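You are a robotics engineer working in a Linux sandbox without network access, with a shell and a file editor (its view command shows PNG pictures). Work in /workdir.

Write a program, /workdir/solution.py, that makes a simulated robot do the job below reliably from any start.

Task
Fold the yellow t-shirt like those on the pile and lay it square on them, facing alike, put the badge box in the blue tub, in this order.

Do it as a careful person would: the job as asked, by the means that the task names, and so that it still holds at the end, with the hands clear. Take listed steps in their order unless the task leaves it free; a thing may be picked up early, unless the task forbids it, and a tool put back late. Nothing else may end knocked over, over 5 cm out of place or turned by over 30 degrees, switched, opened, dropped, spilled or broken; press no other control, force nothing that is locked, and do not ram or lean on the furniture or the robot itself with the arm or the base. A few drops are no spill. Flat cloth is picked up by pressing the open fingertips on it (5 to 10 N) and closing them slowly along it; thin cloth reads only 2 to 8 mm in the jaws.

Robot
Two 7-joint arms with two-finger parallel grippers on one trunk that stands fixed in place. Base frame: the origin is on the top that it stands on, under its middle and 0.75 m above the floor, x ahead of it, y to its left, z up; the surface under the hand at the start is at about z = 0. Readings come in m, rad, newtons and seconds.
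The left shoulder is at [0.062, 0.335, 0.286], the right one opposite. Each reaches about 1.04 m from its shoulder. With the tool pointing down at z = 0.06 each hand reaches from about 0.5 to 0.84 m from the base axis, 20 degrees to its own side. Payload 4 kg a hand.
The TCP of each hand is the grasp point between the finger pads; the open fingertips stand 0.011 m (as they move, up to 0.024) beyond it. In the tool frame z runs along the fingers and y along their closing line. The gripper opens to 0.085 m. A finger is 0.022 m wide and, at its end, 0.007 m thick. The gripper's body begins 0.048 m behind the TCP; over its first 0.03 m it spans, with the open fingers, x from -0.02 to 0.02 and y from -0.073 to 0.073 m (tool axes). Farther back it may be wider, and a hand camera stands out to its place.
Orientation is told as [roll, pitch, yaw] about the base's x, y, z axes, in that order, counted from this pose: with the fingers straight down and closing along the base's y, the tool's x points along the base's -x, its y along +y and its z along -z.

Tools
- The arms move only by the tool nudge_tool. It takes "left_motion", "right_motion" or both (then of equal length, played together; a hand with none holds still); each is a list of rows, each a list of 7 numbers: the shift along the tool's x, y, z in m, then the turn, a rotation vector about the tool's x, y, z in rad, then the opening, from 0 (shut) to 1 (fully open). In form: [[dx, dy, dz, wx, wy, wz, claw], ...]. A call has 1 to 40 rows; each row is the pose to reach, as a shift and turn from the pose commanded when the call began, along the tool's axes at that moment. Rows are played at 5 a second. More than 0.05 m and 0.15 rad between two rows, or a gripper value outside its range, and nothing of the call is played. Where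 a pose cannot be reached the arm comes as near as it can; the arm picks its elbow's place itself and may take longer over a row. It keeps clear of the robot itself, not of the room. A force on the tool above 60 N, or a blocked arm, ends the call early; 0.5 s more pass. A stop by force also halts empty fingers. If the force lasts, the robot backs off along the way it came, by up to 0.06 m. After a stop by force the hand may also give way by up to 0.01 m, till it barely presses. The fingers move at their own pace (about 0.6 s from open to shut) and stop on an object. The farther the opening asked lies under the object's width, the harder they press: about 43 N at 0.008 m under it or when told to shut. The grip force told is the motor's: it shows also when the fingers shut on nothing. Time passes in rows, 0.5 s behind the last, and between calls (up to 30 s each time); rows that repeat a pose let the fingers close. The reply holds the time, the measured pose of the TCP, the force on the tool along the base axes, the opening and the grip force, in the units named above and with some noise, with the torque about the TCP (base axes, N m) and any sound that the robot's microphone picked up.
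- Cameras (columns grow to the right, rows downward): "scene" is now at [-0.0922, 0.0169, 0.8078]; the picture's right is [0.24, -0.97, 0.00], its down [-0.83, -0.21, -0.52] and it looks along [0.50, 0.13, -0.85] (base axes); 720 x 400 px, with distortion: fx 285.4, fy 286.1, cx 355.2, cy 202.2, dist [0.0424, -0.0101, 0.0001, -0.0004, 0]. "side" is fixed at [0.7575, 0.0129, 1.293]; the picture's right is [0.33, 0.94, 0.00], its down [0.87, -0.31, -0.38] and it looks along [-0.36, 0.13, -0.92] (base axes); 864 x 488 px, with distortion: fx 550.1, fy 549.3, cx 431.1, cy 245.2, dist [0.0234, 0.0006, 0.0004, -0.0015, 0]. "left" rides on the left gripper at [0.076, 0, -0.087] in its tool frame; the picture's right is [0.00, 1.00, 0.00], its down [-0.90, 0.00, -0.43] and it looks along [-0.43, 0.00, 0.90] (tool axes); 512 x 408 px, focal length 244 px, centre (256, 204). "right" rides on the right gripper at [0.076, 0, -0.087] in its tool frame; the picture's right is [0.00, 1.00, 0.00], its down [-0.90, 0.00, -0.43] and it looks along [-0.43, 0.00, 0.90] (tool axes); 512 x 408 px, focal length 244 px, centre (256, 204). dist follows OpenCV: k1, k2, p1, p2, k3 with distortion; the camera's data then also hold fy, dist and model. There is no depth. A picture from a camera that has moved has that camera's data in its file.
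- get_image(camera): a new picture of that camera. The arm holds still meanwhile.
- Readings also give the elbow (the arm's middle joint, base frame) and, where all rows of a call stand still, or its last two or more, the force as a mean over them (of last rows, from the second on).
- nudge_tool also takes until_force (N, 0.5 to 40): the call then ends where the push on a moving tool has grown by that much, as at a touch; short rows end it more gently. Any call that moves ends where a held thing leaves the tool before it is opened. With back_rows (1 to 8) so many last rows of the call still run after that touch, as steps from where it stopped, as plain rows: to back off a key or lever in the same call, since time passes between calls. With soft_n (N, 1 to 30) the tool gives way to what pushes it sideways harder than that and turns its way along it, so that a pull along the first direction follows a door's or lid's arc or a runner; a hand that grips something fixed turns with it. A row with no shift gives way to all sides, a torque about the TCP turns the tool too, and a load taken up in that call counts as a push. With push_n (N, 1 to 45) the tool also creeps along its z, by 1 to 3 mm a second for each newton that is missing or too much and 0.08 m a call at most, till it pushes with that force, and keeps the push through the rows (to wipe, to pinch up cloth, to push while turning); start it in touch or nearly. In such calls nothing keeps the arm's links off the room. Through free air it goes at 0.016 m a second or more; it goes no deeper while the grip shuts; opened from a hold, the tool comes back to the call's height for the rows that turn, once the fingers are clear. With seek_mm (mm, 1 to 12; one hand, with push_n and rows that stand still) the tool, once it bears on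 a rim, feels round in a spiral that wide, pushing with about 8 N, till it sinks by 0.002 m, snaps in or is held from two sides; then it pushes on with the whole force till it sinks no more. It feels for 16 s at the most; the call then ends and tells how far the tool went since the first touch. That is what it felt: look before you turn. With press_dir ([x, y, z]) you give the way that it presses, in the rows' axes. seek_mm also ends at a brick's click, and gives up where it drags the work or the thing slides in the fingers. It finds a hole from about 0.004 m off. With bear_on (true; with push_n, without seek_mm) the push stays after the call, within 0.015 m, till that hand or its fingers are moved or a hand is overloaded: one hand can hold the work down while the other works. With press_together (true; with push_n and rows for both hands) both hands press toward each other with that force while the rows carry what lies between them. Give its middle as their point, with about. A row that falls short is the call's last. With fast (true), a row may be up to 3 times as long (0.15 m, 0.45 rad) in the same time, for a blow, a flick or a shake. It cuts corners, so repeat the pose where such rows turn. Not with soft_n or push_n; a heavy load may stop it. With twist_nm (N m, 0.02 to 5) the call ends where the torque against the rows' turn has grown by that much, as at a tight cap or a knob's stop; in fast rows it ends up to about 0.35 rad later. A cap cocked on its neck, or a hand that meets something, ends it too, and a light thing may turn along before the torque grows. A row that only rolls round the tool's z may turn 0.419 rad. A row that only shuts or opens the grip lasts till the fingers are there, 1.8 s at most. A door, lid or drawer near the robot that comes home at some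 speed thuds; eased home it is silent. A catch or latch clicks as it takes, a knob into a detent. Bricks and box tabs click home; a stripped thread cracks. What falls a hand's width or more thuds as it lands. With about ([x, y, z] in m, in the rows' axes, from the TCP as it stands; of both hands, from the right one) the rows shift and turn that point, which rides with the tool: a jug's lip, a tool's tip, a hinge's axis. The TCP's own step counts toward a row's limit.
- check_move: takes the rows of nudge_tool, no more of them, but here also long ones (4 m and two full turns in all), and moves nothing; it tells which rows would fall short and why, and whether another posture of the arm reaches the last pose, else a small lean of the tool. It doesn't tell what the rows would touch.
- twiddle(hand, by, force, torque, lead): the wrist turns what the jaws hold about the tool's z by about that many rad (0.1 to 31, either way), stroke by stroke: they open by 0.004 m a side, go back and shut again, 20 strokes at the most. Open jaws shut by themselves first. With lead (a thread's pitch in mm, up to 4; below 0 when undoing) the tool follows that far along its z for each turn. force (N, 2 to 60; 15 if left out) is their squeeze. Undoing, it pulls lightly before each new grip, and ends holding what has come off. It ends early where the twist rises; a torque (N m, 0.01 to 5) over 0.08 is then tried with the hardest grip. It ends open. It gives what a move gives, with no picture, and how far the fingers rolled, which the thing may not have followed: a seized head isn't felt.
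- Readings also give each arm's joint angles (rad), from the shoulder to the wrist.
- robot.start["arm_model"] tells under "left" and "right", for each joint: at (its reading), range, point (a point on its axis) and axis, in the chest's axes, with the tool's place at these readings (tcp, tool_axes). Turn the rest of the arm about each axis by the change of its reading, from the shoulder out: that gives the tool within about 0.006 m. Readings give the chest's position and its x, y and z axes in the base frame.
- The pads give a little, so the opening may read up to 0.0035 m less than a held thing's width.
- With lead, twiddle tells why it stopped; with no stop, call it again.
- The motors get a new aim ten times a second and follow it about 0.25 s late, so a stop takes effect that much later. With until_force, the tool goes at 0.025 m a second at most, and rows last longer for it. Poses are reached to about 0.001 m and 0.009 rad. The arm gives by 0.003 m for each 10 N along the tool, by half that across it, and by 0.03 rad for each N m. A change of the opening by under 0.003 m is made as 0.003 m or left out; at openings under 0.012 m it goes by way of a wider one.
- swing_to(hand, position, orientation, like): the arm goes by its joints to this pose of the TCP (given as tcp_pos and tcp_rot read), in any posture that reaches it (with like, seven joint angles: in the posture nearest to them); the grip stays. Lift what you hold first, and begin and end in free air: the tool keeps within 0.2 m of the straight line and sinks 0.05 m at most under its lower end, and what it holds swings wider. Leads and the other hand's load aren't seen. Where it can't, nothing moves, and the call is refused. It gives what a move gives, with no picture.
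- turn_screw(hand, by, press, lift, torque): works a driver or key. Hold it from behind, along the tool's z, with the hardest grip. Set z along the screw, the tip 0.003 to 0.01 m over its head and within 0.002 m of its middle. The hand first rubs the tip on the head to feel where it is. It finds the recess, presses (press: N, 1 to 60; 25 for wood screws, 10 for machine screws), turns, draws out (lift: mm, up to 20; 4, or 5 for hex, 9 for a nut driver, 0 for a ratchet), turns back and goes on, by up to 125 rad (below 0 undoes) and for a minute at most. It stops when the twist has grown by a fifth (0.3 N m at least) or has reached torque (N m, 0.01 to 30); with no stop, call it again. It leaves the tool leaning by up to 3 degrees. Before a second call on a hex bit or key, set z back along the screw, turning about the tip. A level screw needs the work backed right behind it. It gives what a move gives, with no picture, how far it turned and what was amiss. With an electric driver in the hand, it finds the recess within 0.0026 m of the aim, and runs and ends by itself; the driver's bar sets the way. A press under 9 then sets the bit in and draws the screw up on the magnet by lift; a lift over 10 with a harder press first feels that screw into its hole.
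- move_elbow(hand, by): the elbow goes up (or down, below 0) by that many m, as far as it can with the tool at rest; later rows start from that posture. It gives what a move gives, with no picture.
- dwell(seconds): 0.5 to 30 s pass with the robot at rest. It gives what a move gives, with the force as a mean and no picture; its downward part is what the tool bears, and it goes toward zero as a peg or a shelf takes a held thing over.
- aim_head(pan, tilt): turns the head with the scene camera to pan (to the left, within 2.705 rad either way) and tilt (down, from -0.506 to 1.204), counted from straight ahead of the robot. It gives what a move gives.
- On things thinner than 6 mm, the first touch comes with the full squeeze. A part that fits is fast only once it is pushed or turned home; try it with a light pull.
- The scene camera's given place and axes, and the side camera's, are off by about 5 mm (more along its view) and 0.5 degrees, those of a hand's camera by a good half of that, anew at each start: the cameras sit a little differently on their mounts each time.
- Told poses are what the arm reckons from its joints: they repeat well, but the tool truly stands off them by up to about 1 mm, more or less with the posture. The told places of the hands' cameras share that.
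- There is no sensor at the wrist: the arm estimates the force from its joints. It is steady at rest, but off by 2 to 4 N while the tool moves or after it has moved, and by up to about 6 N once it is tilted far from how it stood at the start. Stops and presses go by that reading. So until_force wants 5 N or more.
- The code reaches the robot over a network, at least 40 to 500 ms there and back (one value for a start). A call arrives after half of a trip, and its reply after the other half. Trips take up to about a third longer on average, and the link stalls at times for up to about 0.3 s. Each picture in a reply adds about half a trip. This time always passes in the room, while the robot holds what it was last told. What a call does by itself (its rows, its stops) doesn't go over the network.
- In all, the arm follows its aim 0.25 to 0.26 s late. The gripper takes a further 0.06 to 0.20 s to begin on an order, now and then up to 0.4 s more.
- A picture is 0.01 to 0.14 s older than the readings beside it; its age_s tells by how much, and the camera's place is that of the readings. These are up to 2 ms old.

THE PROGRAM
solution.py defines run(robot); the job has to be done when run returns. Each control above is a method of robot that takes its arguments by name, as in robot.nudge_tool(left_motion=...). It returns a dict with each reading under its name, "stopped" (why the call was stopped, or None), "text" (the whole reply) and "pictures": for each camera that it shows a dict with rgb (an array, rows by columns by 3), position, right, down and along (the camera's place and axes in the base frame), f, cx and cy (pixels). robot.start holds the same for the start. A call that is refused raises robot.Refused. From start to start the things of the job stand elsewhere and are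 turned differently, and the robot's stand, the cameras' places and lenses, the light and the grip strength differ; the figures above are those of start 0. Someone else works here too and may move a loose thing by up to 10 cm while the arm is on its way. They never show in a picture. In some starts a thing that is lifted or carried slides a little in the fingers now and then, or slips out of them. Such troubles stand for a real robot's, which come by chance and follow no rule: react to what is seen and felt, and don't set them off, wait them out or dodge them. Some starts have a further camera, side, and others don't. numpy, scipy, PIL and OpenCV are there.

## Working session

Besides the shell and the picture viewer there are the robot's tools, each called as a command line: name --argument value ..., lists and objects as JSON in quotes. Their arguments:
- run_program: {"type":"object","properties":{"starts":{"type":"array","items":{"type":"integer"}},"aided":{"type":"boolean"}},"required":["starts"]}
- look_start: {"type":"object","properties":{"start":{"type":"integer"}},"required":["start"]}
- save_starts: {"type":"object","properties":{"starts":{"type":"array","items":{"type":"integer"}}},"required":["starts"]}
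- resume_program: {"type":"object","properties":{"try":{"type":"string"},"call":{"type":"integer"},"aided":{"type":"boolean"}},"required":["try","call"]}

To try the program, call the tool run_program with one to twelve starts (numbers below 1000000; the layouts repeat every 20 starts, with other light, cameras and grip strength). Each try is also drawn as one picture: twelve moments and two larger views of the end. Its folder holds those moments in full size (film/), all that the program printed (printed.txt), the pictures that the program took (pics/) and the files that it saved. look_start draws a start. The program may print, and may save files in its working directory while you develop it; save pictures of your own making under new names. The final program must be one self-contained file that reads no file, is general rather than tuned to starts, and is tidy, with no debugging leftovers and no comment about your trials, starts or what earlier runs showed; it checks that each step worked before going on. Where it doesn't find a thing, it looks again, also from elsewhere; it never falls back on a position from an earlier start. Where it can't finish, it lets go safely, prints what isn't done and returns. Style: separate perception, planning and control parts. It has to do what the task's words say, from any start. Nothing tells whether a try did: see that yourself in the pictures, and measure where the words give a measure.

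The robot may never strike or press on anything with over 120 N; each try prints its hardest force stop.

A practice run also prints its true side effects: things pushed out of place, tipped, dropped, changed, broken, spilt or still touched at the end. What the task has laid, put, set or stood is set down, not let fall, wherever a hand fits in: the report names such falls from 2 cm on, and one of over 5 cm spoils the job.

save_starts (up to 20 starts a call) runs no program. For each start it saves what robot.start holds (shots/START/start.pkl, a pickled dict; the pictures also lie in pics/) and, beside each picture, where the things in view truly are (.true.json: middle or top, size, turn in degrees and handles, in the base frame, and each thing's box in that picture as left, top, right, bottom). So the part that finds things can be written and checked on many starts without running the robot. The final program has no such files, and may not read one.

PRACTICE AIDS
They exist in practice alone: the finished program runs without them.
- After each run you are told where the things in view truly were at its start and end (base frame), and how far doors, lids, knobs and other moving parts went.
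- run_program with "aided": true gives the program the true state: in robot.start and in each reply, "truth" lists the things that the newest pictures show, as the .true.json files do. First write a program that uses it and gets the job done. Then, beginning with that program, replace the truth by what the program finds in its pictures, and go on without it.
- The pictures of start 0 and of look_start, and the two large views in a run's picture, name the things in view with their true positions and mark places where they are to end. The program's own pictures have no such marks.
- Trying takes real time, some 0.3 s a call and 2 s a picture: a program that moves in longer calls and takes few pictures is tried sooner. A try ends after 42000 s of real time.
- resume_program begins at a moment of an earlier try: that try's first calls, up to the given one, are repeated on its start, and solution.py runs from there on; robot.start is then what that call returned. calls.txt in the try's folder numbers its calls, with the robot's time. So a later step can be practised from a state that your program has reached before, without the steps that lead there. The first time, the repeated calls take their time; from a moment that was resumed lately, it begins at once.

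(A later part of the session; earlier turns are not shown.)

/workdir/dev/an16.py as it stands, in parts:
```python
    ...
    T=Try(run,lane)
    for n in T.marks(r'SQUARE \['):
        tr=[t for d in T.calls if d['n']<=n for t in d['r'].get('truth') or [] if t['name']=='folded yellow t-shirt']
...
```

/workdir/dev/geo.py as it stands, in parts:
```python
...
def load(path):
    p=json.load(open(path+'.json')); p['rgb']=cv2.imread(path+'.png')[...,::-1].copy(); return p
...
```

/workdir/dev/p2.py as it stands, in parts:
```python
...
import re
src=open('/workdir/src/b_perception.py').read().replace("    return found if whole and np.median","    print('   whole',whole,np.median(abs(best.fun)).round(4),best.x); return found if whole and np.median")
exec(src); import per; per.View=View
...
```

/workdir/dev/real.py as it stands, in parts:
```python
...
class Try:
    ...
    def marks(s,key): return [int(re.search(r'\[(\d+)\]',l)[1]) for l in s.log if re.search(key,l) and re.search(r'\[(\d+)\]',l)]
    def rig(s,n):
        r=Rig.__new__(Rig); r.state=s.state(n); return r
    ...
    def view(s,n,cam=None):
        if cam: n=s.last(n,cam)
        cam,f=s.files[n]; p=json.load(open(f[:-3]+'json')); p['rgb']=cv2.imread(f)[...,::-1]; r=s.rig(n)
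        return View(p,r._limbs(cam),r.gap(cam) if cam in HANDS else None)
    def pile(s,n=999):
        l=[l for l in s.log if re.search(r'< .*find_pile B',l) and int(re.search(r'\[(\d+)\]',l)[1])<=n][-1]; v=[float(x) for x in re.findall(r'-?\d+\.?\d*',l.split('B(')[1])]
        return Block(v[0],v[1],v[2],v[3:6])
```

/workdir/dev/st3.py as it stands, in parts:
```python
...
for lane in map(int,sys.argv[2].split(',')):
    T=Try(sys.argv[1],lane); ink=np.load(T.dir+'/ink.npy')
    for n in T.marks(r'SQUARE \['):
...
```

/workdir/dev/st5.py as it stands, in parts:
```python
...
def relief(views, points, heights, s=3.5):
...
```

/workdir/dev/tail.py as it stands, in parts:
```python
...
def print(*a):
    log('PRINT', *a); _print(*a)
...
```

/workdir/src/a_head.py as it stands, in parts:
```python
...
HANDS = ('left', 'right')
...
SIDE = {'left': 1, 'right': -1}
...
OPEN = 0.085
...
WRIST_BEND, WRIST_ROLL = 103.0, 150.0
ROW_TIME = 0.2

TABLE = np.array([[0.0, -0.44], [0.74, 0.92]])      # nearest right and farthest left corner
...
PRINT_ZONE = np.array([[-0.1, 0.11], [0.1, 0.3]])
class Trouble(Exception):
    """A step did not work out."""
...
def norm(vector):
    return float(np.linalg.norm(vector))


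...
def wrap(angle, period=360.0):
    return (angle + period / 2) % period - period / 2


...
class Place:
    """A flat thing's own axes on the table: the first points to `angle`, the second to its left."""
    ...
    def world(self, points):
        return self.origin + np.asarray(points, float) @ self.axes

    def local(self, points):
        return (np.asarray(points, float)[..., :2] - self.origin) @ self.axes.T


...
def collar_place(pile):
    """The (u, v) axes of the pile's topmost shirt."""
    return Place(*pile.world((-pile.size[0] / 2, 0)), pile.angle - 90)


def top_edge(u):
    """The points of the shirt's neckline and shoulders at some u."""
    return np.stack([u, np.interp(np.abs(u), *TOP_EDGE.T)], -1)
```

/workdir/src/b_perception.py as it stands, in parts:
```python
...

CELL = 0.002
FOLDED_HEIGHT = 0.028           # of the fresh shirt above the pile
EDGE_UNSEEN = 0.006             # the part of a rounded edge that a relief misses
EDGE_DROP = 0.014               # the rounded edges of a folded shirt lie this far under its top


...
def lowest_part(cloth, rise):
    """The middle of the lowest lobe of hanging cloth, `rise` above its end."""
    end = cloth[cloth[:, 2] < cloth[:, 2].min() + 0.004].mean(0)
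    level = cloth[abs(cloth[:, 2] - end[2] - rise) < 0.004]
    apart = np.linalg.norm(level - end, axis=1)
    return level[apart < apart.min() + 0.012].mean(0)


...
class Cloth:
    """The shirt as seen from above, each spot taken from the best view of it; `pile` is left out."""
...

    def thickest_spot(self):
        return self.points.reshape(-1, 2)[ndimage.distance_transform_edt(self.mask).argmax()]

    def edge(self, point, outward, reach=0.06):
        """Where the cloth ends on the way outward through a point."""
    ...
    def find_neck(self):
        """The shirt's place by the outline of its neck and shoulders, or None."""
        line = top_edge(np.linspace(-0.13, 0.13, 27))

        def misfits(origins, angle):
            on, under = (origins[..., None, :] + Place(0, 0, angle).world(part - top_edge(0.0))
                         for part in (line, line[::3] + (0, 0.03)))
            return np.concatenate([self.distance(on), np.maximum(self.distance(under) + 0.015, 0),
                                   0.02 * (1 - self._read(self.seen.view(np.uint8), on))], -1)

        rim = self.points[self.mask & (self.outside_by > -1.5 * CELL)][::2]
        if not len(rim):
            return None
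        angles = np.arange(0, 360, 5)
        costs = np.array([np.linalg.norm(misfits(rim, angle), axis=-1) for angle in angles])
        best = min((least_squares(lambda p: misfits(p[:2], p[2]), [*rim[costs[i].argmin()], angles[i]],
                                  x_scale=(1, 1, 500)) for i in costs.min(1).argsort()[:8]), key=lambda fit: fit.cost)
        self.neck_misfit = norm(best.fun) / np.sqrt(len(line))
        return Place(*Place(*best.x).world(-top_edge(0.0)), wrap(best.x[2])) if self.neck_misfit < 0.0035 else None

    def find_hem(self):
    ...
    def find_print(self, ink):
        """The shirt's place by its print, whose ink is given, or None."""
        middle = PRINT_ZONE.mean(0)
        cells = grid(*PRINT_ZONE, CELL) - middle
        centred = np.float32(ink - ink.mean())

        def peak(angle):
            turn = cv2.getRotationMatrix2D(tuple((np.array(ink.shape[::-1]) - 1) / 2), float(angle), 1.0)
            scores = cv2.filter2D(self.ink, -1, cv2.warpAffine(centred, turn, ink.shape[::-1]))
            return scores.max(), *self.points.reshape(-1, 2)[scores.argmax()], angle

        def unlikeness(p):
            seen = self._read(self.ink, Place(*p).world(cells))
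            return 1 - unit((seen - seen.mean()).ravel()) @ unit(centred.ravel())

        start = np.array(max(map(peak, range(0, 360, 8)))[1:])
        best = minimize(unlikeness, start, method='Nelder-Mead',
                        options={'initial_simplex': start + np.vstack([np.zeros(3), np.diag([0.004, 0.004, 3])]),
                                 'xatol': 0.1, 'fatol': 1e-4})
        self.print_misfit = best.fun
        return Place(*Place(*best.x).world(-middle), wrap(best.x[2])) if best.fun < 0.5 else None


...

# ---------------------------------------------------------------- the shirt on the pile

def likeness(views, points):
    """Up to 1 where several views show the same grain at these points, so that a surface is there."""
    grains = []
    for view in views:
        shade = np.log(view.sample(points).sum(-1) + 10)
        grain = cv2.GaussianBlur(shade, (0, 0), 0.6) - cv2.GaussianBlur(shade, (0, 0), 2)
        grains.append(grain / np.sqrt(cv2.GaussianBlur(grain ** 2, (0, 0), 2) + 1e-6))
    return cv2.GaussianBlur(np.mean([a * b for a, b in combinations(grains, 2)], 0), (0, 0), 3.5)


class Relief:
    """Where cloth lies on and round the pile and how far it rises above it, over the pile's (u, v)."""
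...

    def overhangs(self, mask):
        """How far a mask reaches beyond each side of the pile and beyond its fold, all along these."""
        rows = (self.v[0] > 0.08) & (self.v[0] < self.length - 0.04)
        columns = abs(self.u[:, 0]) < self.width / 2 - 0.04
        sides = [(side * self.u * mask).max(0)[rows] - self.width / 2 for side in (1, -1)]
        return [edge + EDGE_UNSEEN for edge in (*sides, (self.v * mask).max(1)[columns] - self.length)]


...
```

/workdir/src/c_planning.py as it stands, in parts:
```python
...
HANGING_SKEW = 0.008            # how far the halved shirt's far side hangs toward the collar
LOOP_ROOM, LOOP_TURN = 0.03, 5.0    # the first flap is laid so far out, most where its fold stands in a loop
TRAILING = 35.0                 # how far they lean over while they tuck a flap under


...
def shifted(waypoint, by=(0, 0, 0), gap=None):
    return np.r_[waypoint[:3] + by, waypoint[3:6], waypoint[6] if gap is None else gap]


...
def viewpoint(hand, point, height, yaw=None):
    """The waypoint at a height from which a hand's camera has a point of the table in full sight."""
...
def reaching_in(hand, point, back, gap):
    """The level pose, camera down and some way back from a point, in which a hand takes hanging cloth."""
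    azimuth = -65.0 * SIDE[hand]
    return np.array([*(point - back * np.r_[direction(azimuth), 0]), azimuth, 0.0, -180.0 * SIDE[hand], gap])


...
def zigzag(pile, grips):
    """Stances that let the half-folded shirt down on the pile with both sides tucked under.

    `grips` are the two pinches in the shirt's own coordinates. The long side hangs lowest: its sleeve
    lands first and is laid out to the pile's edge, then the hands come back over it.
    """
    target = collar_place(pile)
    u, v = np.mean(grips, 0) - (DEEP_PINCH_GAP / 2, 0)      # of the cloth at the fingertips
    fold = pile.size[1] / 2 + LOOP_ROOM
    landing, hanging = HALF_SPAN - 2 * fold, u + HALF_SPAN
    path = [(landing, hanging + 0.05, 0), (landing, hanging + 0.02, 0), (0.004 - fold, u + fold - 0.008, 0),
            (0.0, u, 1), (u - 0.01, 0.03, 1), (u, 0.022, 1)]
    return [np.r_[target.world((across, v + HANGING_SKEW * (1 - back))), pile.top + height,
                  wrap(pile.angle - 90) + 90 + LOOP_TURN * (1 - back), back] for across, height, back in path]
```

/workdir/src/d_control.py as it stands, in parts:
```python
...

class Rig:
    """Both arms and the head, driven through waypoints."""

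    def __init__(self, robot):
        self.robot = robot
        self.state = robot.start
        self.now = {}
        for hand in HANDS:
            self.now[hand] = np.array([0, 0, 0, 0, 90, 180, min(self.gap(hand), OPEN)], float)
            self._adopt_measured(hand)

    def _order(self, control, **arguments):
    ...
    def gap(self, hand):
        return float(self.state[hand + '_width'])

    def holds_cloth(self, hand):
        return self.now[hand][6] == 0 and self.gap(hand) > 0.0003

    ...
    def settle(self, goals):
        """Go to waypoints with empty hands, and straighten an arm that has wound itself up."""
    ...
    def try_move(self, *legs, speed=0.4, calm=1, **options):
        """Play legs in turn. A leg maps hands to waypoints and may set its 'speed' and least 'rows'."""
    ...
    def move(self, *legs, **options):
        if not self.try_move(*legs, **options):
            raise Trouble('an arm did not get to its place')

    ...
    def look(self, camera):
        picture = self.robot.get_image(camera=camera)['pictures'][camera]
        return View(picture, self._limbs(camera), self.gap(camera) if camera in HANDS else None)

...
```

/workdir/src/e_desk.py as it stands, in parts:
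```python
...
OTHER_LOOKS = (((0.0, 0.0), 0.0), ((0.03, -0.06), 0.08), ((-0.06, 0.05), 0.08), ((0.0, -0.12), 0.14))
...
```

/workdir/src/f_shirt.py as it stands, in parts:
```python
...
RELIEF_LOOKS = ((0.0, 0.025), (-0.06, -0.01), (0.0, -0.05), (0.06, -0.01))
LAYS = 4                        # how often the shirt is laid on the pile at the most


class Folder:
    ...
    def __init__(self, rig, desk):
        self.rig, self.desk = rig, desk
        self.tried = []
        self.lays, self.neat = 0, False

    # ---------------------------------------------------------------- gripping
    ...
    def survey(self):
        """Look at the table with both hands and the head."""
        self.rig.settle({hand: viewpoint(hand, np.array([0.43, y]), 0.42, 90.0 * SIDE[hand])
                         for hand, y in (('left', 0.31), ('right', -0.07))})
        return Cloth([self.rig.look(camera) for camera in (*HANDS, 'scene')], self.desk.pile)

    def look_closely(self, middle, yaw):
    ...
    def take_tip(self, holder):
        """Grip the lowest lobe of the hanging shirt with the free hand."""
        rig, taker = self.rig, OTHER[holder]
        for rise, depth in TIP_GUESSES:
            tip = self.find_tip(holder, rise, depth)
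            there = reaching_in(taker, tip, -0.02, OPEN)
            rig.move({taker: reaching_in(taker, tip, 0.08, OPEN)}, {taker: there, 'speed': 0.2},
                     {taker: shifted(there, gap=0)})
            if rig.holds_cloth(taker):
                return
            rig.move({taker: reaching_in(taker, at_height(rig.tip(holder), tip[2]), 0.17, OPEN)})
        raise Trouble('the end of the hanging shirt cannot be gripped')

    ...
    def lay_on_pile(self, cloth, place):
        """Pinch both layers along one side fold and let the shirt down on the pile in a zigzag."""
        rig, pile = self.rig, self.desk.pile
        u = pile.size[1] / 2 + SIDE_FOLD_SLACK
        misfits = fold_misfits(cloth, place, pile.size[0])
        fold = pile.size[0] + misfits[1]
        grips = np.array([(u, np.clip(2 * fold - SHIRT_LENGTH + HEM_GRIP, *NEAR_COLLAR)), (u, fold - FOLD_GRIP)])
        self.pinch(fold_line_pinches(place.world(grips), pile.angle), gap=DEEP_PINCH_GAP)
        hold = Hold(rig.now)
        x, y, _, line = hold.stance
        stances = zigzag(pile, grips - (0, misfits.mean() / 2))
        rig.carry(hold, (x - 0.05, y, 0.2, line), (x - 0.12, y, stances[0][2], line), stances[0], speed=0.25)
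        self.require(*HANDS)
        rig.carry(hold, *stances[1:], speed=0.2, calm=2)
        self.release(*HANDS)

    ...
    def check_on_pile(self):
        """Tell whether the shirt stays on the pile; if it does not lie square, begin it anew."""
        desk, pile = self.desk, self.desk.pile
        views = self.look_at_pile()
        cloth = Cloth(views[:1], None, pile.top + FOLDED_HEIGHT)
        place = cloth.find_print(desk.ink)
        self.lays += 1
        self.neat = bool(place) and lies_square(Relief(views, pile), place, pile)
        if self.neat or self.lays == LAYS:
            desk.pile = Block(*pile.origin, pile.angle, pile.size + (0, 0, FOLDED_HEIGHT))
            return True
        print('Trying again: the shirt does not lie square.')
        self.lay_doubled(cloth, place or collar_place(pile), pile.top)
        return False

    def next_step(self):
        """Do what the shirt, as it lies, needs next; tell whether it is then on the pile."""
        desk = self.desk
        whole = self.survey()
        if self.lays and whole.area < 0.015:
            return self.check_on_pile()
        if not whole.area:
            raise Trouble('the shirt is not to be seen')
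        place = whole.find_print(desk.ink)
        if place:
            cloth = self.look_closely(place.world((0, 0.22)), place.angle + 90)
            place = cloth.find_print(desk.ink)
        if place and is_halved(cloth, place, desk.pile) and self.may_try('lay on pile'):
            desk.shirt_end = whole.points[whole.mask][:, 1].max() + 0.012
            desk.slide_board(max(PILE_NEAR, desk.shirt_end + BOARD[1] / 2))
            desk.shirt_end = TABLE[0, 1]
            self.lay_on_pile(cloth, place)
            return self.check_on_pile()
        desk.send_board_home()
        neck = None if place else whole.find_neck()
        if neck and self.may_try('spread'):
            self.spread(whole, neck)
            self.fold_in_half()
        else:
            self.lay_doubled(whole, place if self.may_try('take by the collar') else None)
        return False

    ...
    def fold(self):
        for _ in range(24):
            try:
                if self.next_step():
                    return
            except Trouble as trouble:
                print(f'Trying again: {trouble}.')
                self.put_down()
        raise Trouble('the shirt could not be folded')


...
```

View /workdir/sim/v.png

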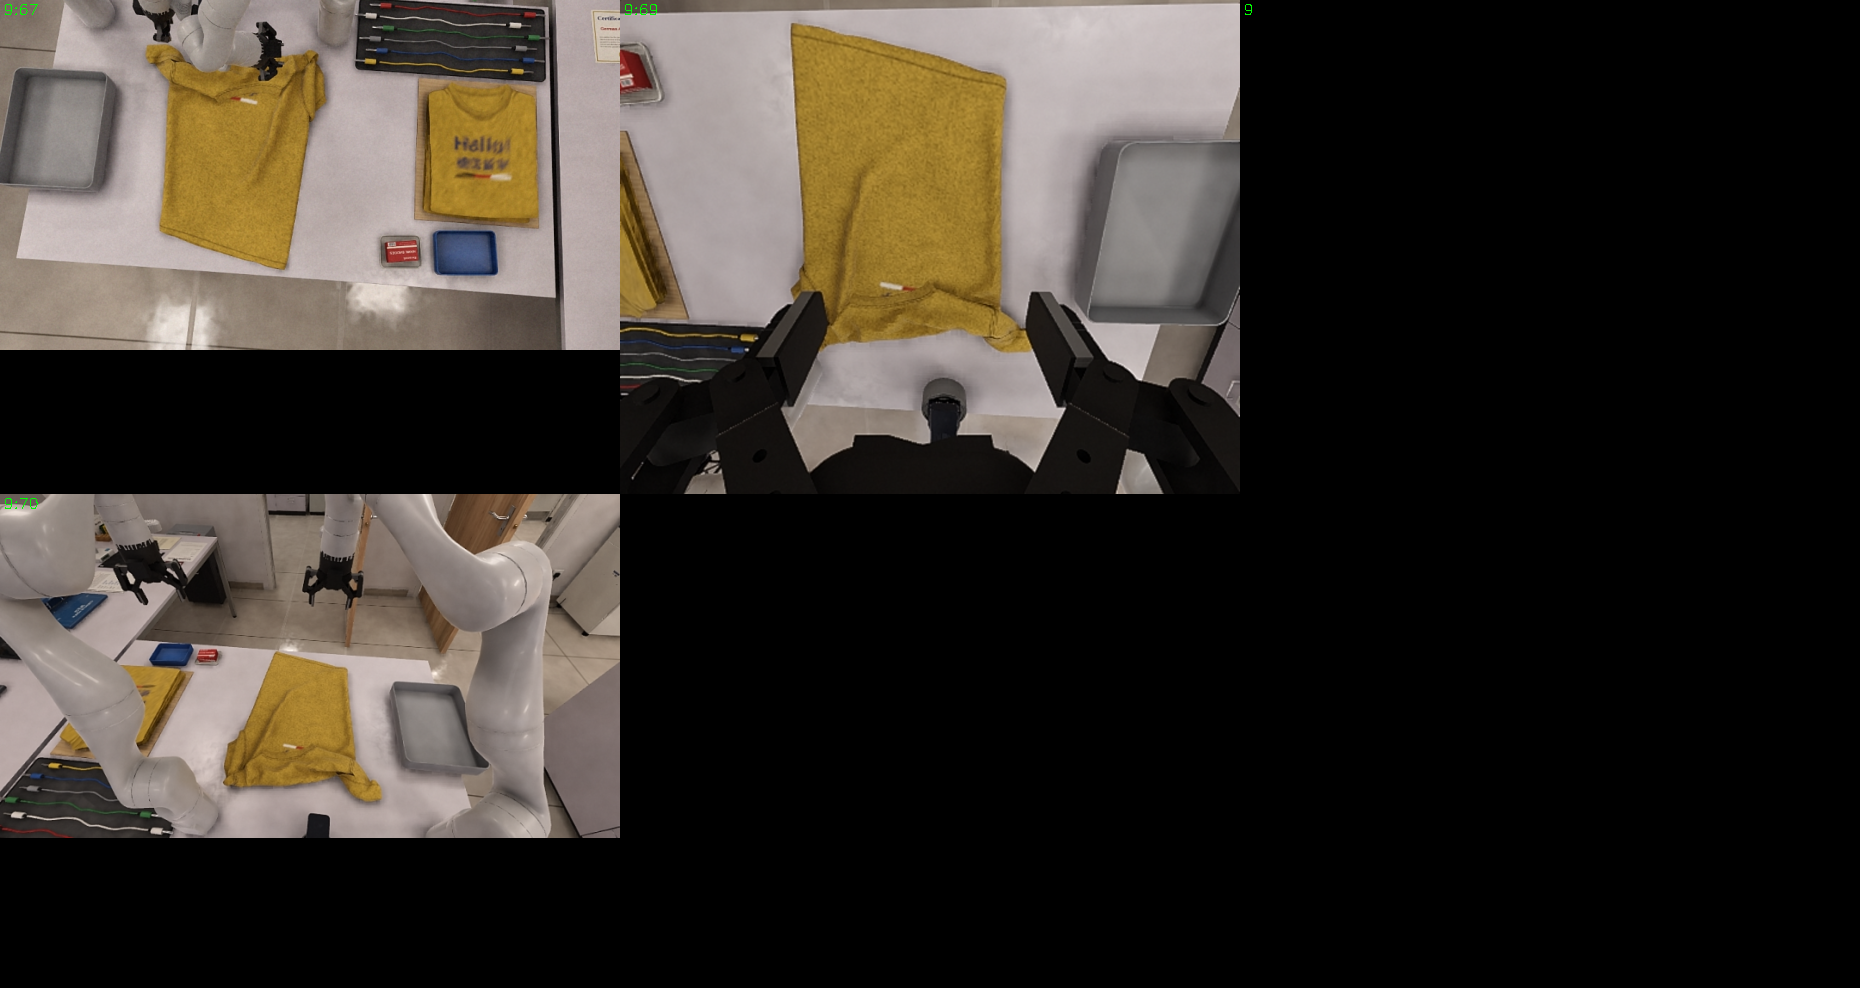

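```bash
cd /workdir; tail -45 dev/b1.py | cut -c1-220; grep -E "SQUARE|PAT" keep/014_start*/log.txt | sed "s/'centre.*'corners'/corners/; s/'own_corners.*//" | cut -c1-420
```

```text
    log(f'  {tag} [{PX.n}] offset', t.local(place.world(m)) - m, 'angle', round(wrap(place.angle - t.angle), 1), 'min', o.min(1), 'max', o.max(1), 'creased', round(1e4 * creased_area(view, place, pile), 1), ok, PX.truth.
    return ok
def _closeups(pile):
    for p, h, yaw in (((0, -.08), .2, 90.), ((.12, 0), .2, 0.)):
        RIG.hop({'left': viewpoint('left', pile.origin + p, h, yaw)}); PX.snap('left')
def lies_square(view, cloth, place, pile):
    ok = _report('SQUARE', view, cloth, place, pile); CHECKS.append(ok)
    PX.snap('side', 'scene')
    try:
        _closeups(pile)
        t = collar_place(pile)
        log(f'> [{PX.n}] PAT')
        down = touching('left', at_height(t.world((-0.112, pile.size[0] - 0.04)), pile.top + 0.016), pile.angle + 90, 0.04)
        up = shifted(down, (0, 0, 0.07))
        RIG.hop({'left': up}); RIG.try_move({'left': down}, {'rows': 3}, speed=0.1); PX.snap('left', 'side'); RIG.move({'left': up}, speed=0.15)
        RIG.hop({'left': viewpoint('left', pile.origin, 0.42, 90.0)})
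        view = RIG.look('left'); cloth = Cloth([view], None, pile.top + FOLDED_HEIGHT / 2); again = cloth.find_print(INK[0])
        if again: _report('PATTED', view, cloth, again, pile)
        _closeups(pile)
    except Trouble as e: log('LOOK TROUBLE', e)
    raise Stop()
LOOP_ROOM, LOOP_TURN = {0: (.02, 4.), 1: (.028, 7.), 2: (.012, 4.), 3: (.028, 4.), 4: (.02, 4.)}[LANE % 5]
_lop = Folder.lay_on_pile
def _lay(self, cloth, place):
    global HEM_GRIP
    t = PX.truth.get('yellow t-shirt'); length = self.desk.pile.size[0]
    if t:
        c = place.local(np.array(t['own_corners'][:2])); true = c[1, 1] + (c[0, 1] - c[1, 1]) * (0.148 - c[1, 0]) / (c[0, 0] - c[1, 0])
        pred = 2 * (length + fold_misfits(cloth, place, length)[1]) + CROSS_FOLD_SLACK - SHIRT_LENGTH
        HEM_GRIP = float(np.clip(true + 0.024 - pred, 0.033, 0.055)); log('  HEM true', round(true, 3), 'predicted', round(pred, 3), 'grip', round(HEM_GRIP, 3), 'loop', LOOP_ROOM, LOOP_TURN)
    _lop(self, cloth, place)
Folder.lay_on_pile = _lay
trace(Rig, 'tauten')
INK = []
_cp = Folder.check_on_pile
def _check(self):
    INK[:] = [self.desk.ink]; return _cp(self)
Folder.check_on_pile = _check
_rel = Folder.release
def _release(self, *hands):
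    if self.tried[-1:] == ['lay on pile']: PX.snap('left', 'right', 'side')
    _rel(self, *hands)
Folder.release = _release
trace(Cloth, 'find_hem'); trace(None, 'lies_square')
def dev_run(robot): _run(robot)
keep/014_start5/log.txt:  SQUARE [115] offset [-0.003  0.005] angle 2.8 min [ 0.002 -0.007 -0.007] max [ 0.015 -0.002 -0.003] creased 4.2 True {'name': 'yellow t-shirt', corners: [[0.554, 0.527, 0.064], [0.238, 0.532, 0.054], [0.254, 0.261, 0.052], [0.58, 0.275, 0.053]], 'top_z': 0.093, 
keep/014_start5/log.txt:> [121] PAT
keep/014_start5/log.txt:  PATTED [128] offset [-0.003  0.004] angle 2.7 min [ 0.    -0.007 -0.008] max [ 0.013 -0.002 -0.003] creased 3.8 True {'name': 'yellow t-shirt', corners: [[0.553, 0.53, 0.057], [0.238, 0.532, 0.054], [0.254, 0.261, 0.052], [0.58, 0.275, 0.052]], 'top_z': 0.093, 
keep/014_start6/log.txt:  SQUARE [131] offset [-0.004 -0.012] angle 0.6 min [-0.003 -0.007 -0.005] max [ 0.003 -0.004  0.   ] creased 0.0 True {'name': 'yellow t-shirt', corners: [[0.548, 0.548, 0.058], [0.213, 0.547, 0.05], [0.228, 0.265, 0.056], [0.565, 0.277, 0.067]], 'top_z': 0.083, 
keep/014_start6/log.txt:> [137] PAT
keep/014_start6/log.txt:  PATTED [144] offset [-0.004 -0.012] angle 0.5 min [-0.005 -0.006 -0.005] max [ 0.003 -0.004  0.   ] creased 0.0 True {'name': 'yellow t-shirt', corners: [[0.549, 0.55, 0.066], [0.213, 0.547, 0.05], [0.228, 0.265, 0.056], [0.565, 0.277, 0.067]], 'top_z': 0.082, 
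keep/014_start7/log.txt:  SQUARE [137] offset [0.005 0.003] angle 1.6 min [-0.01  -0.014 -0.008] max [ 0.043 -0.    -0.003] creased 12.2 False {'name': 'yellow t-shirt', corners: [[0.581, 0.497, 0.073], [0.247, 0.546, 0.056], [0.282, 0.283, 0.065], [0.589, 0.29, 0.061]], 'top_z': 0.108, 
keep/014_start7/log.txt:> [143] PAT
keep/014_start7/log.txt:  PATTED [150] offset [0.003 0.003] angle 1.6 min [-0.01  -0.014 -0.007] max [ 0.039 -0.    -0.003] creased 9.5 False {'name': 'yellow t-shirt', corners: [[0.579, 0.499, 0.068], [0.247, 0.547, 0.054], [0.282, 0.284, 0.066], [0.59, 0.292, 0.06]], 'top_z': 0.106, 
keep/014_start8/log.txt:  SQUARE [353] offset [-0.012  0.016] angle -0.3 min [ 0.015 -0.011 -0.006] max [0.038 0.004 0.   ] creased 31.0 False {'name': 'yellow t-shirt', corners: [[0.589, 0.536, 0.056], [0.263, 0.522, 0.061], [0.271, 0.263, 0.046], [0.57, 0.27, 0.06]], 'top_z': 0.105, 
keep/014_start8/log.txt:> [359] PAT
keep/014_start8/log.txt:  PATTED [366] offset [-0.012  0.016] angle -0.2 min [ 0.015 -0.01  -0.006] max [0.03  0.004 0.002] creased 30.0 False {'name': 'yellow t-shirt', corners: [[0.587, 0.539, 0.047], [0.263, 0.522, 0.061], [0.271, 0.263, 0.046], [0.57, 0.27, 0.06]], 'top_z': 0.105, 
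keep/014_start9/log.txt:  SQUARE [121] offset [-0.002 -0.005] angle 0.6 min [-0.009 -0.012 -0.006] max [ 0.036 -0.006  0.005] creased 0.0 False {'name': 'yellow t-shirt', corners: [[0.581, 0.501, 0.083], [0.213, 0.53, 0.062], [0.227, 0.269, 0.069], [0.547, 0.284, 0.06]], 'top_z': 0.094, 
keep/014_start9/log.txt:> [127] PAT
keep/014_start9/log.txt:  PATTED [134] offset [-0.003 -0.005] angle 0.3 min [-0.009 -0.012 -0.006] max [ 0.035 -0.006  0.005] creased 0.0 False {'name': 'yellow t-shirt', corners: [[0.581, 0.504, 0.078], [0.213, 0.53, 0.062], [0.227, 0.27, 0.069], [0.547, 0.283, 0.059]], 'top_z': 0.088, 
```

```bash
cd /workdir; sed -n '/< \[60\] t=102.7 take_tip/,/find_neck 0.0049/p' keep/016_start12/log.txt | cut -c1-170 | grep -v STATE; python3 dev/pick.py 016@12 3 620 'lay_doubled None:side' 'lay_doubled None:left' 'lay_doubled None:right' 'lay_doubled None:scene'
```

```text
< [60] t=102.7 take_tip None
   [61] nudge_tool 16 {'fast': True} t=107.7 dt=5.0 real=104 23:13 
        l [0.686 0.506 0.57 ] F[-1.8 -2.6  0.7] w=0.0023 g=37.5 q[-0.   0.5  0.6  0.6 -0.4  1.5 -1.1]
        r [ 0.687 -0.204  0.567] F[ 0.7  1.  -1.7] w=0.0035 g=37.3 q[-0.2  0.6 -1.2  0.6 -2.3 -1.6  1.1]
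< [61] t=107.7 take_corners None
   [62] nudge_tool 15 {'fast': True} t=111.8 dt=4.1 real=88 23:14 
        l [0.218 0.514 0.039] F[-0.2  0.9  1.2] w=0.0023 g=37.3 q[-0.5  0.6  0.5  2.4 -0.5  0.5 -0.2]
        r [ 0.219 -0.196  0.038] F[-0.3  0.1  1.5] w=0.0023 g=38.0 q[ 0.1  0.8 -0.9  2.3 -2.3 -0.8 -0.1]
   stance [ 0.215  0.155  0.015 90.   ] 0.711
   [63] nudge_tool 5  t=114.7 dt=2.9 real=54 23:15 
        l [0.231 0.529 0.146] F[ 0.5  0.6 -0.6] w=0.0371 g=0.2 q[-0.3  0.3  0.7  2.2 -0.2  0.9 -0.4]
        r [ 0.243 -0.176  0.143] F[-0.8  3.8  2.6] w=0.0371 g=0.0 q[-0.1  0.6 -1.2  2.1 -2.6 -1.1  0.2]
< [63] t=114.7 lay_doubled None
   [64] get_image  {'camera': 'side'} t=114.7 dt=0.0 real=4 23:15 
> [64] t=114.7 next_step
   [65] nudge_tool 6 {'fast': True} t=117.1 dt=2.4 real=35 23:16 
        l [0.429 0.34  0.444] F[ 0.1  1.6 -2.2] w=0.0846 g=0.0 q[ 0.3  0.1  0.4  1.3 -0.1  1.7 -1.5]
        r [ 0.43  -0.102  0.443] F[ 0.3 -1.5 -1.1] w=0.085 g=0.1 q[-0.1  0.5 -1.3  1.  -2.6 -1.9  0.6]
   [66] swing_to   t=130.9 dt=13.8 real=193 23:19 
        r [ 0.43  -0.1    0.444] F[0.4 0.1 0.6] w=0.085 g=0.0 q[ 0.5  0.3 -0.   1.1  0.   1.8 -0. ]
   [67] nudge_tool 8 {'fast': True} t=133.7 dt=2.8 real=36 23:19 
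        r [ 0.429 -0.1    0.444] F[-1.1 -0.1 -0.5] w=0.085 g=0.0 q[ 0.8  0.3  0.5  1.1 -0.1  1.8 -2. ]
   [68] get_image  {'camera': 'left'} t=133.7 dt=0.0 real=4 23:19 
   [69] get_image  {'camera': 'right'} t=133.7 dt=0.0 real=4 23:19 
   [70] get_image  {'camera': 'scene'} t=133.7 dt=0.0 real=4 23:20 
  find_print 0.6188 None area 0.069
  find_neck 0.0049 None area 0.069
```

View /workdir/sim/v.png

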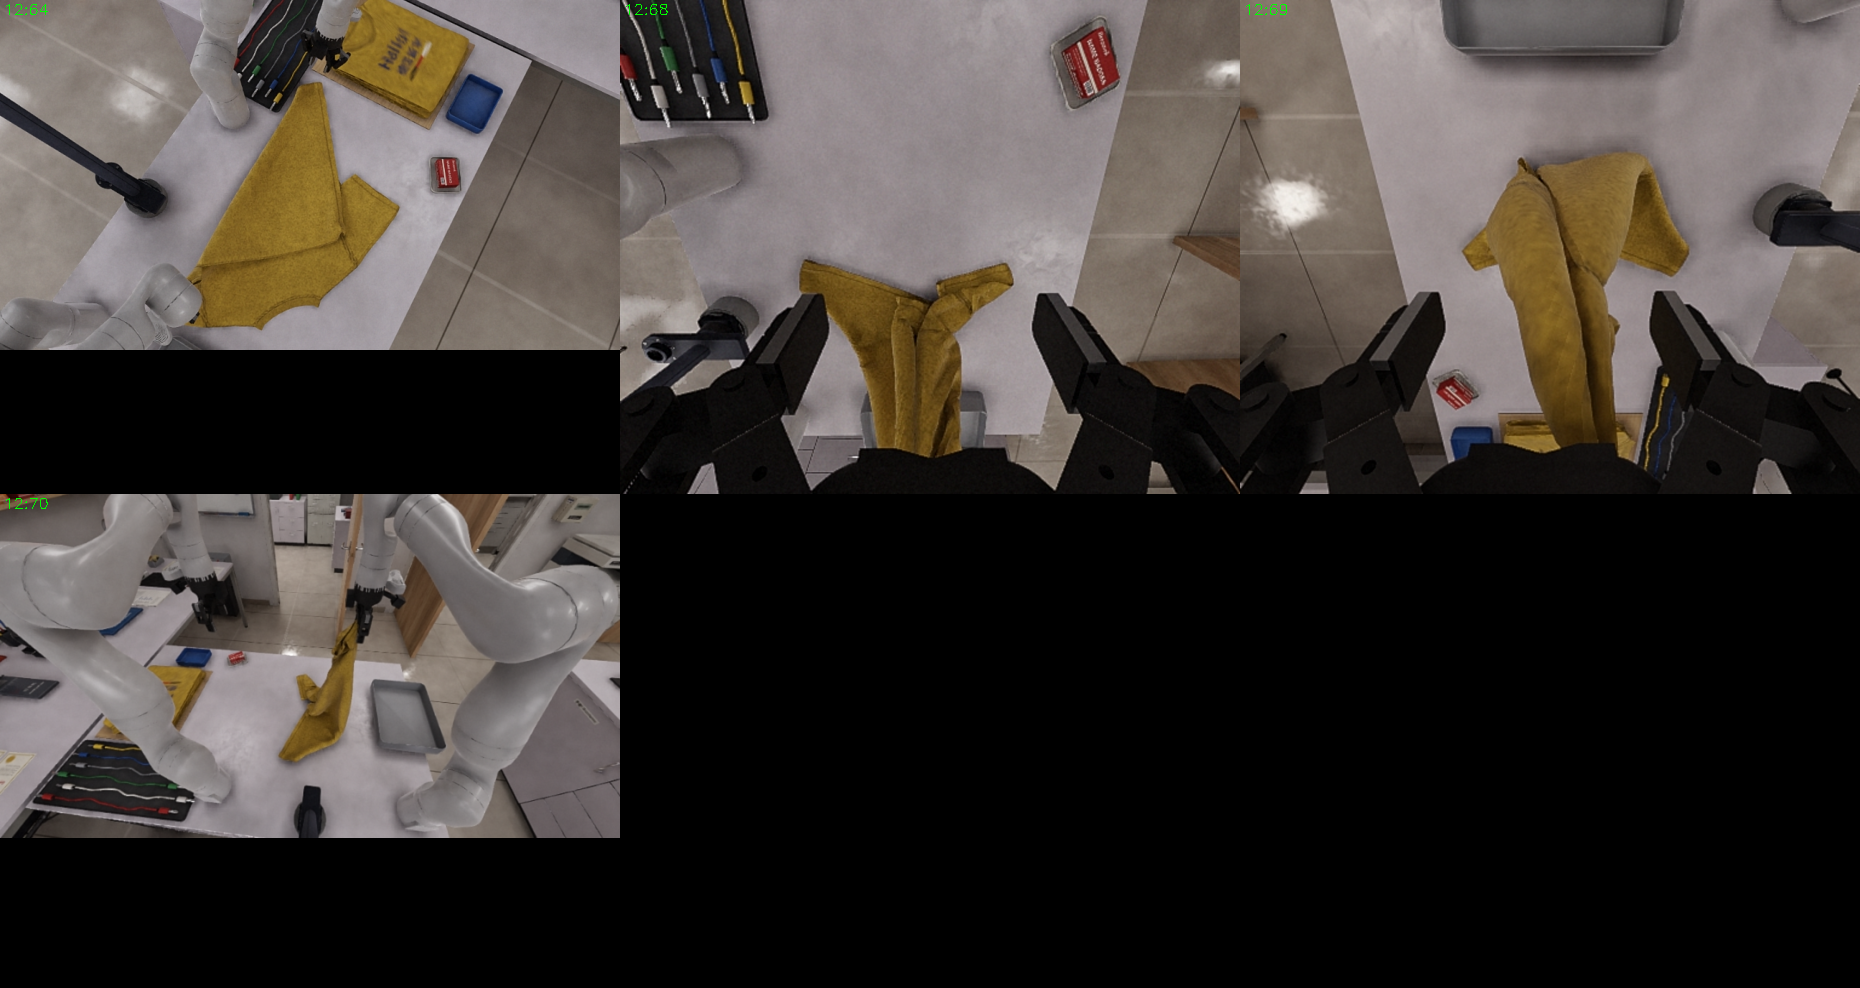

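```bash
cd /workdir; python3 - <<'E'
def sub(p,*pairs):
    s=open(p).read()
    for a,b in pairs:
        assert s.count(a)==1,(p,a,s.count(a)); s=s.replace(a,b)
    open(p,'w').write(s)

sub('src/a_head.py',
("""CELL = 0.002
FOLDED_HEIGHT = 0.028           # of the fresh shirt above the pile
EDGE_UNSEEN = 0.006             # the part of a rounded edge that a relief misses
EDGE_DROP = 0.014               # the rounded edges of a folded shirt lie this far under its top
""","") if 0 else ("ROW_TIME = 0.2\n","ROW_TIME = 0.2\n"))
s=open('src/b_perception.py').read()
i=s.index("    def overhangs(self, mask):")
s=s[:i]+'''    def edges(self):
        """How far the topmost shirt reaches beyond each side of the pile and beyond its fold.

        A row for each of these edges holds the least, the middling and the greatest overhang along it.
        """
        raised = self.rise > 0.008
        rows = (self.v[0] > 0.08) & (self.v[0] < self.length - 0.04)
        columns = abs(self.u[:, 0]) < self.width / 2 - 0.04
        sides = [(side * self.u * raised).max(0)[rows] - self.width / 2 for side in (1, -1)]
        fold = (self.v * raised).max(1)[columns] - self.length
        return np.array([np.percentile(edge, (2, 50, 98)) for edge in (*sides, fold)]) + EDGE_UNSEEN

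    def strays(self):
        """How far any cloth reaches beyond each side of the pile, beyond its fold and beyond its collar's points."""
        beyond = (self.u - self.width / 2, -self.u - self.width / 2, self.v - self.length, -self.v - COLLAR_POINTS)
        return np.array([layer[self.cloth].max(initial=0) for layer in beyond]) + EDGE_UNSEEN


def lies_square(relief, place, pile):
    """Whether the shirt on the pile is smooth, has its print over the pile's and its edges along the pile's."""
    target, middle = collar_place(pile), PRINT_ZONE.mean(0)
    edges = relief.edges()
    centred = abs(target.local(place.world(middle)) - middle).max() < EDGE_LIMIT
    aligned = abs(wrap(place.angle - target.angle)) < TURN_LIMIT
    fitting = abs(edges).max() < EDGE_LIMIT and abs(edges[0, 1:] + edges[1, 1:]).max() < EDGE_LIMIT
    tucked_in = (relief.strays() - np.maximum(np.r_[edges[:, 1], 0], 0)).max() < STRAY_LIMIT
    smooth = (np.percentile(relief.rise, (95, 99.5)) < RISE_LIMITS).all()
    return centred and aligned and fitting and tucked_in and smooth
'''
open('src/b_perception.py','w').write(s)
sub('src/b_perception.py',
("FOLDED_HEIGHT = 0.028           # of the fresh shirt above the pile\nEDGE_UNSEEN = 0.006             # the part of a rounded edge that a relief misses\n",""),
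("# ---------------------------------------------------------------- the shirt on the pile\n\n",
"""# ---------------------------------------------------------------- the shirt on the pile

FOLDED_HEIGHT = 0.022           # of the fresh shirt above the pile
EDGE_UNSEEN = 0.006             # the part of a rounded edge that a relief misses
COLLAR_POINTS = 0.02            # how far these seem to stand out from a folded shirt's rectangle
EDGE_LIMIT = 0.024              # how far a neat shirt's place, edges and width may be off the pile's
STRAY_LIMIT = 0.015             # how far anything may stick out of it
TURN_LIMIT = 7.0
RISE_LIMITS = (0.045, 0.065)    # for its humps and for the loops of its corners


"""),
("""    level = cloth[abs(cloth[:, 2] - end[2] - rise) < 0.004]
""","""    off_level = abs(cloth[:, 2] - end[2] - rise)
    level = cloth[off_level < off_level.min() + 0.0035]
"""),
("""    def thickest_spot(self):
""","""    def thickest_spot(self):
        if not self.area:
            raise Trouble('the shirt is not to be seen')
"""),
("""        self.neck_misfit = norm(best.fun) / np.sqrt(len(line))
        return Place(*Place(*best.x).world(-top_edge(0.0)), wrap(best.x[2])) if self.neck_misfit < 0.0035 else None
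""","""        fits = norm(best.fun) / np.sqrt(len(line)) < 0.0035
        return Place(*Place(*best.x).world(-top_edge(0.0)), wrap(best.x[2])) if fits else None
"""),
("        self.print_misfit = best.fun\n",""))
sub('src/c_planning.py',
("LOOP_ROOM, LOOP_TURN = 0.03, 5.0    # the first flap is laid so far out, most where its fold stands in a loop\nTRAILING = 35.0                 # how far they lean over while they tuck a flap under\n",
"""LOOP_ROOM = 0.03                # the first flap is laid so much farther out, as its fold stands in a loop
LAY_TURNS = (6.5, -1.5)         # of the hands' line as they lay either flap; the cross fold's loop is the widest
TRAILING = 35.0                 # how far the tools lean over while they tuck a flap under
"""),
("wrap(pile.angle - 90) + 90 + LOOP_TURN * (1 - back), back]","wrap(pile.angle - 90) + 90 + LAY_TURNS[back], back]"))
sub('src/d_control.py',("self.now[hand][6] == 0 and self.gap(hand) > 0.0003","self.now[hand][6] == 0 and CLOTH_GAPS[0] < self.gap(hand) < CLOTH_GAPS[1]"),
("\n\n\nclass Rig:","\nCLOTH_GAPS = (0.0003, 0.03)                             # what shut jaws read with cloth in them\n\n\nclass Rig:"))
sub('src/f_shirt.py',
("LAYS = 4                        # how often the shirt is laid on the pile at the most\n",
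"""MOST_STEPS = 32
LAST_FRESH_START = 18           # after so many steps the shirt is left on the pile as it lies
"""),
("        self.lays, self.neat = 0, False\n","        self.steps = 0\n        self.was_over_pile = self.neat = False\n"),
('''        """Look at the table with both hands and the head."""
        self.rig.settle({hand: viewpoint(hand, np.array([0.43, y]), 0.42, 90.0 * SIDE[hand])
                         for hand, y in (('left', 0.31), ('right', -0.07))})
        return Cloth([self.rig.look(camera) for camera in (*HANDS, 'scene')], self.desk.pile)
''','''        """Look at the table with both hands and the head, and again from elsewhere if no cloth shows."""
        for shift, rise in OTHER_LOOKS:
            self.rig.settle({hand: viewpoint(hand, np.add((0.43, y), shift), 0.42 + rise, 90.0 * SIDE[hand])
                             for hand, y in (('left', 0.31), ('right', -0.07))})
            cloth = Cloth([self.rig.look(camera) for camera in (*HANDS, 'scene')], self.desk.pile)
            if cloth.area:
                break
        return cloth
'''),
("""            rig.move({taker: reaching_in(taker, tip, 0.08, OPEN)}, {taker: there, 'speed': 0.2},
                     {taker: shifted(there, gap=0)})
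""","""            rig.try_move({taker: reaching_in(taker, tip, 0.08, OPEN)}, {taker: there, 'speed': 0.2},
                         {taker: shifted(there, gap=0)})
"""),
("        stances = zigzag(pile, grips - (0, misfits.mean() / 2))\n","        stances = zigzag(pile, grips - (0, misfits.mean() / 2))\n        self.was_over_pile = True\n"),
("        self.lays += 1\n",""),
("        if self.neat or self.lays == LAYS:","        if self.neat or self.steps > LAST_FRESH_START:"),
("""        if self.lays and whole.area < 0.015:
            return self.check_on_pile()
        if not whole.area:
            raise Trouble('the shirt is not to be seen')
""","""        if self.was_over_pile and whole.area < 0.015:
            return self.check_on_pile()
        if not whole.area:
            raise Trouble('the shirt is not to be seen')
"""),
("""        for _ in range(24):
            try:
""","""        while self.steps < MOST_STEPS:
            self.steps += 1
            try:
"""))
E
cat > dev/an17.py <<'E'
"""relief measures offline: an17.py RUN lanes"""
from real import *
ims=[];labs=[]
for lane in map(int,sys.argv[2].split(',')):
    T=Try(sys.argv[1],lane); ink=np.load(T.dir+'/ink.npy')
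    for n in T.marks(r'SQUARE \['):
        ks=sorted(k for k,(c,f) in T.files.items() if k<=n and c=='left')[-4:]; views=[T.view(k) for k in ks]; pile=T.pile(n)
        r=Relief(views,pile); place=Cloth(views[:1],None,pile.top+FOLDED_HEIGHT).find_print(ink); t=collar_place(pile); m=PRINT_ZONE.mean(0)
        print(lane,n,place and (t.local(place.world(m))-m,round(wrap(place.angle-t.angle),1)),r.edges().round(3).tolist(),r.strays(),np.percentile(r.rise,(95,99.5)),place and lies_square(r,place,pile))
E
cd dev; python3 an17.py 016 5,6,10,14,15,16,17
```

```text
5 135 (array([-0.013,  0.001]), 1.6) [[-0.011, -0.001, 0.007], [0.012, 0.016, 0.016], [0.002, 0.006, 0.012]] [0.013 0.018 0.014 0.006] [0.022 0.032] True
6 149 (array([-0.004, -0.011]), 3.0) [[-0.01, -0.002, 0.004], [-0.007, 0.009, 0.023], [-0.004, 0.0, 0.004]] [0.006 0.025 0.006 0.006] [0.043 0.055] False
10 147 (array([-0.002, -0.012]), 4.2) [[-0.002, 0.002, 0.008], [0.007, 0.013, 0.013], [-0.003, -0.001, 0.005]] [0.008 0.013 0.007 0.01 ] [0.026 0.03 ] True
14 135 (array([-0.012, -0.007]), 3.4) [[-0.01, -0.008, 0.004], [0.017, 0.023, 0.025], [-0.002, 0.004, 0.014]] [0.012 0.025 0.016 0.006] [0.023 0.027] False
15 137 (array([-0.008, -0.002]), 2.8) [[-0.001, 0.003, 0.01], [0.012, 0.019, 0.021], [-0.008, -0.004, 0.006]] [0.011 0.023 0.01  0.006] [0.023 0.031] False
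16 141 (array([-0.012, -0.016]), 4.9) [[-0.01, -0.0, 0.01], [0.005, 0.023, 0.027], [-0.003, -0.001, 0.003]] [0.01  0.027 0.009 0.008] [0.029 0.039] False
17 149 (array([-0.012, -0.009]), 2.3) [[-0.002, 0.002, 0.01], [-0.019, 0.013, 0.019], [0.004, 0.008, 0.008]] [0.012 0.023 0.01  0.006] [0.037 0.051] False
```

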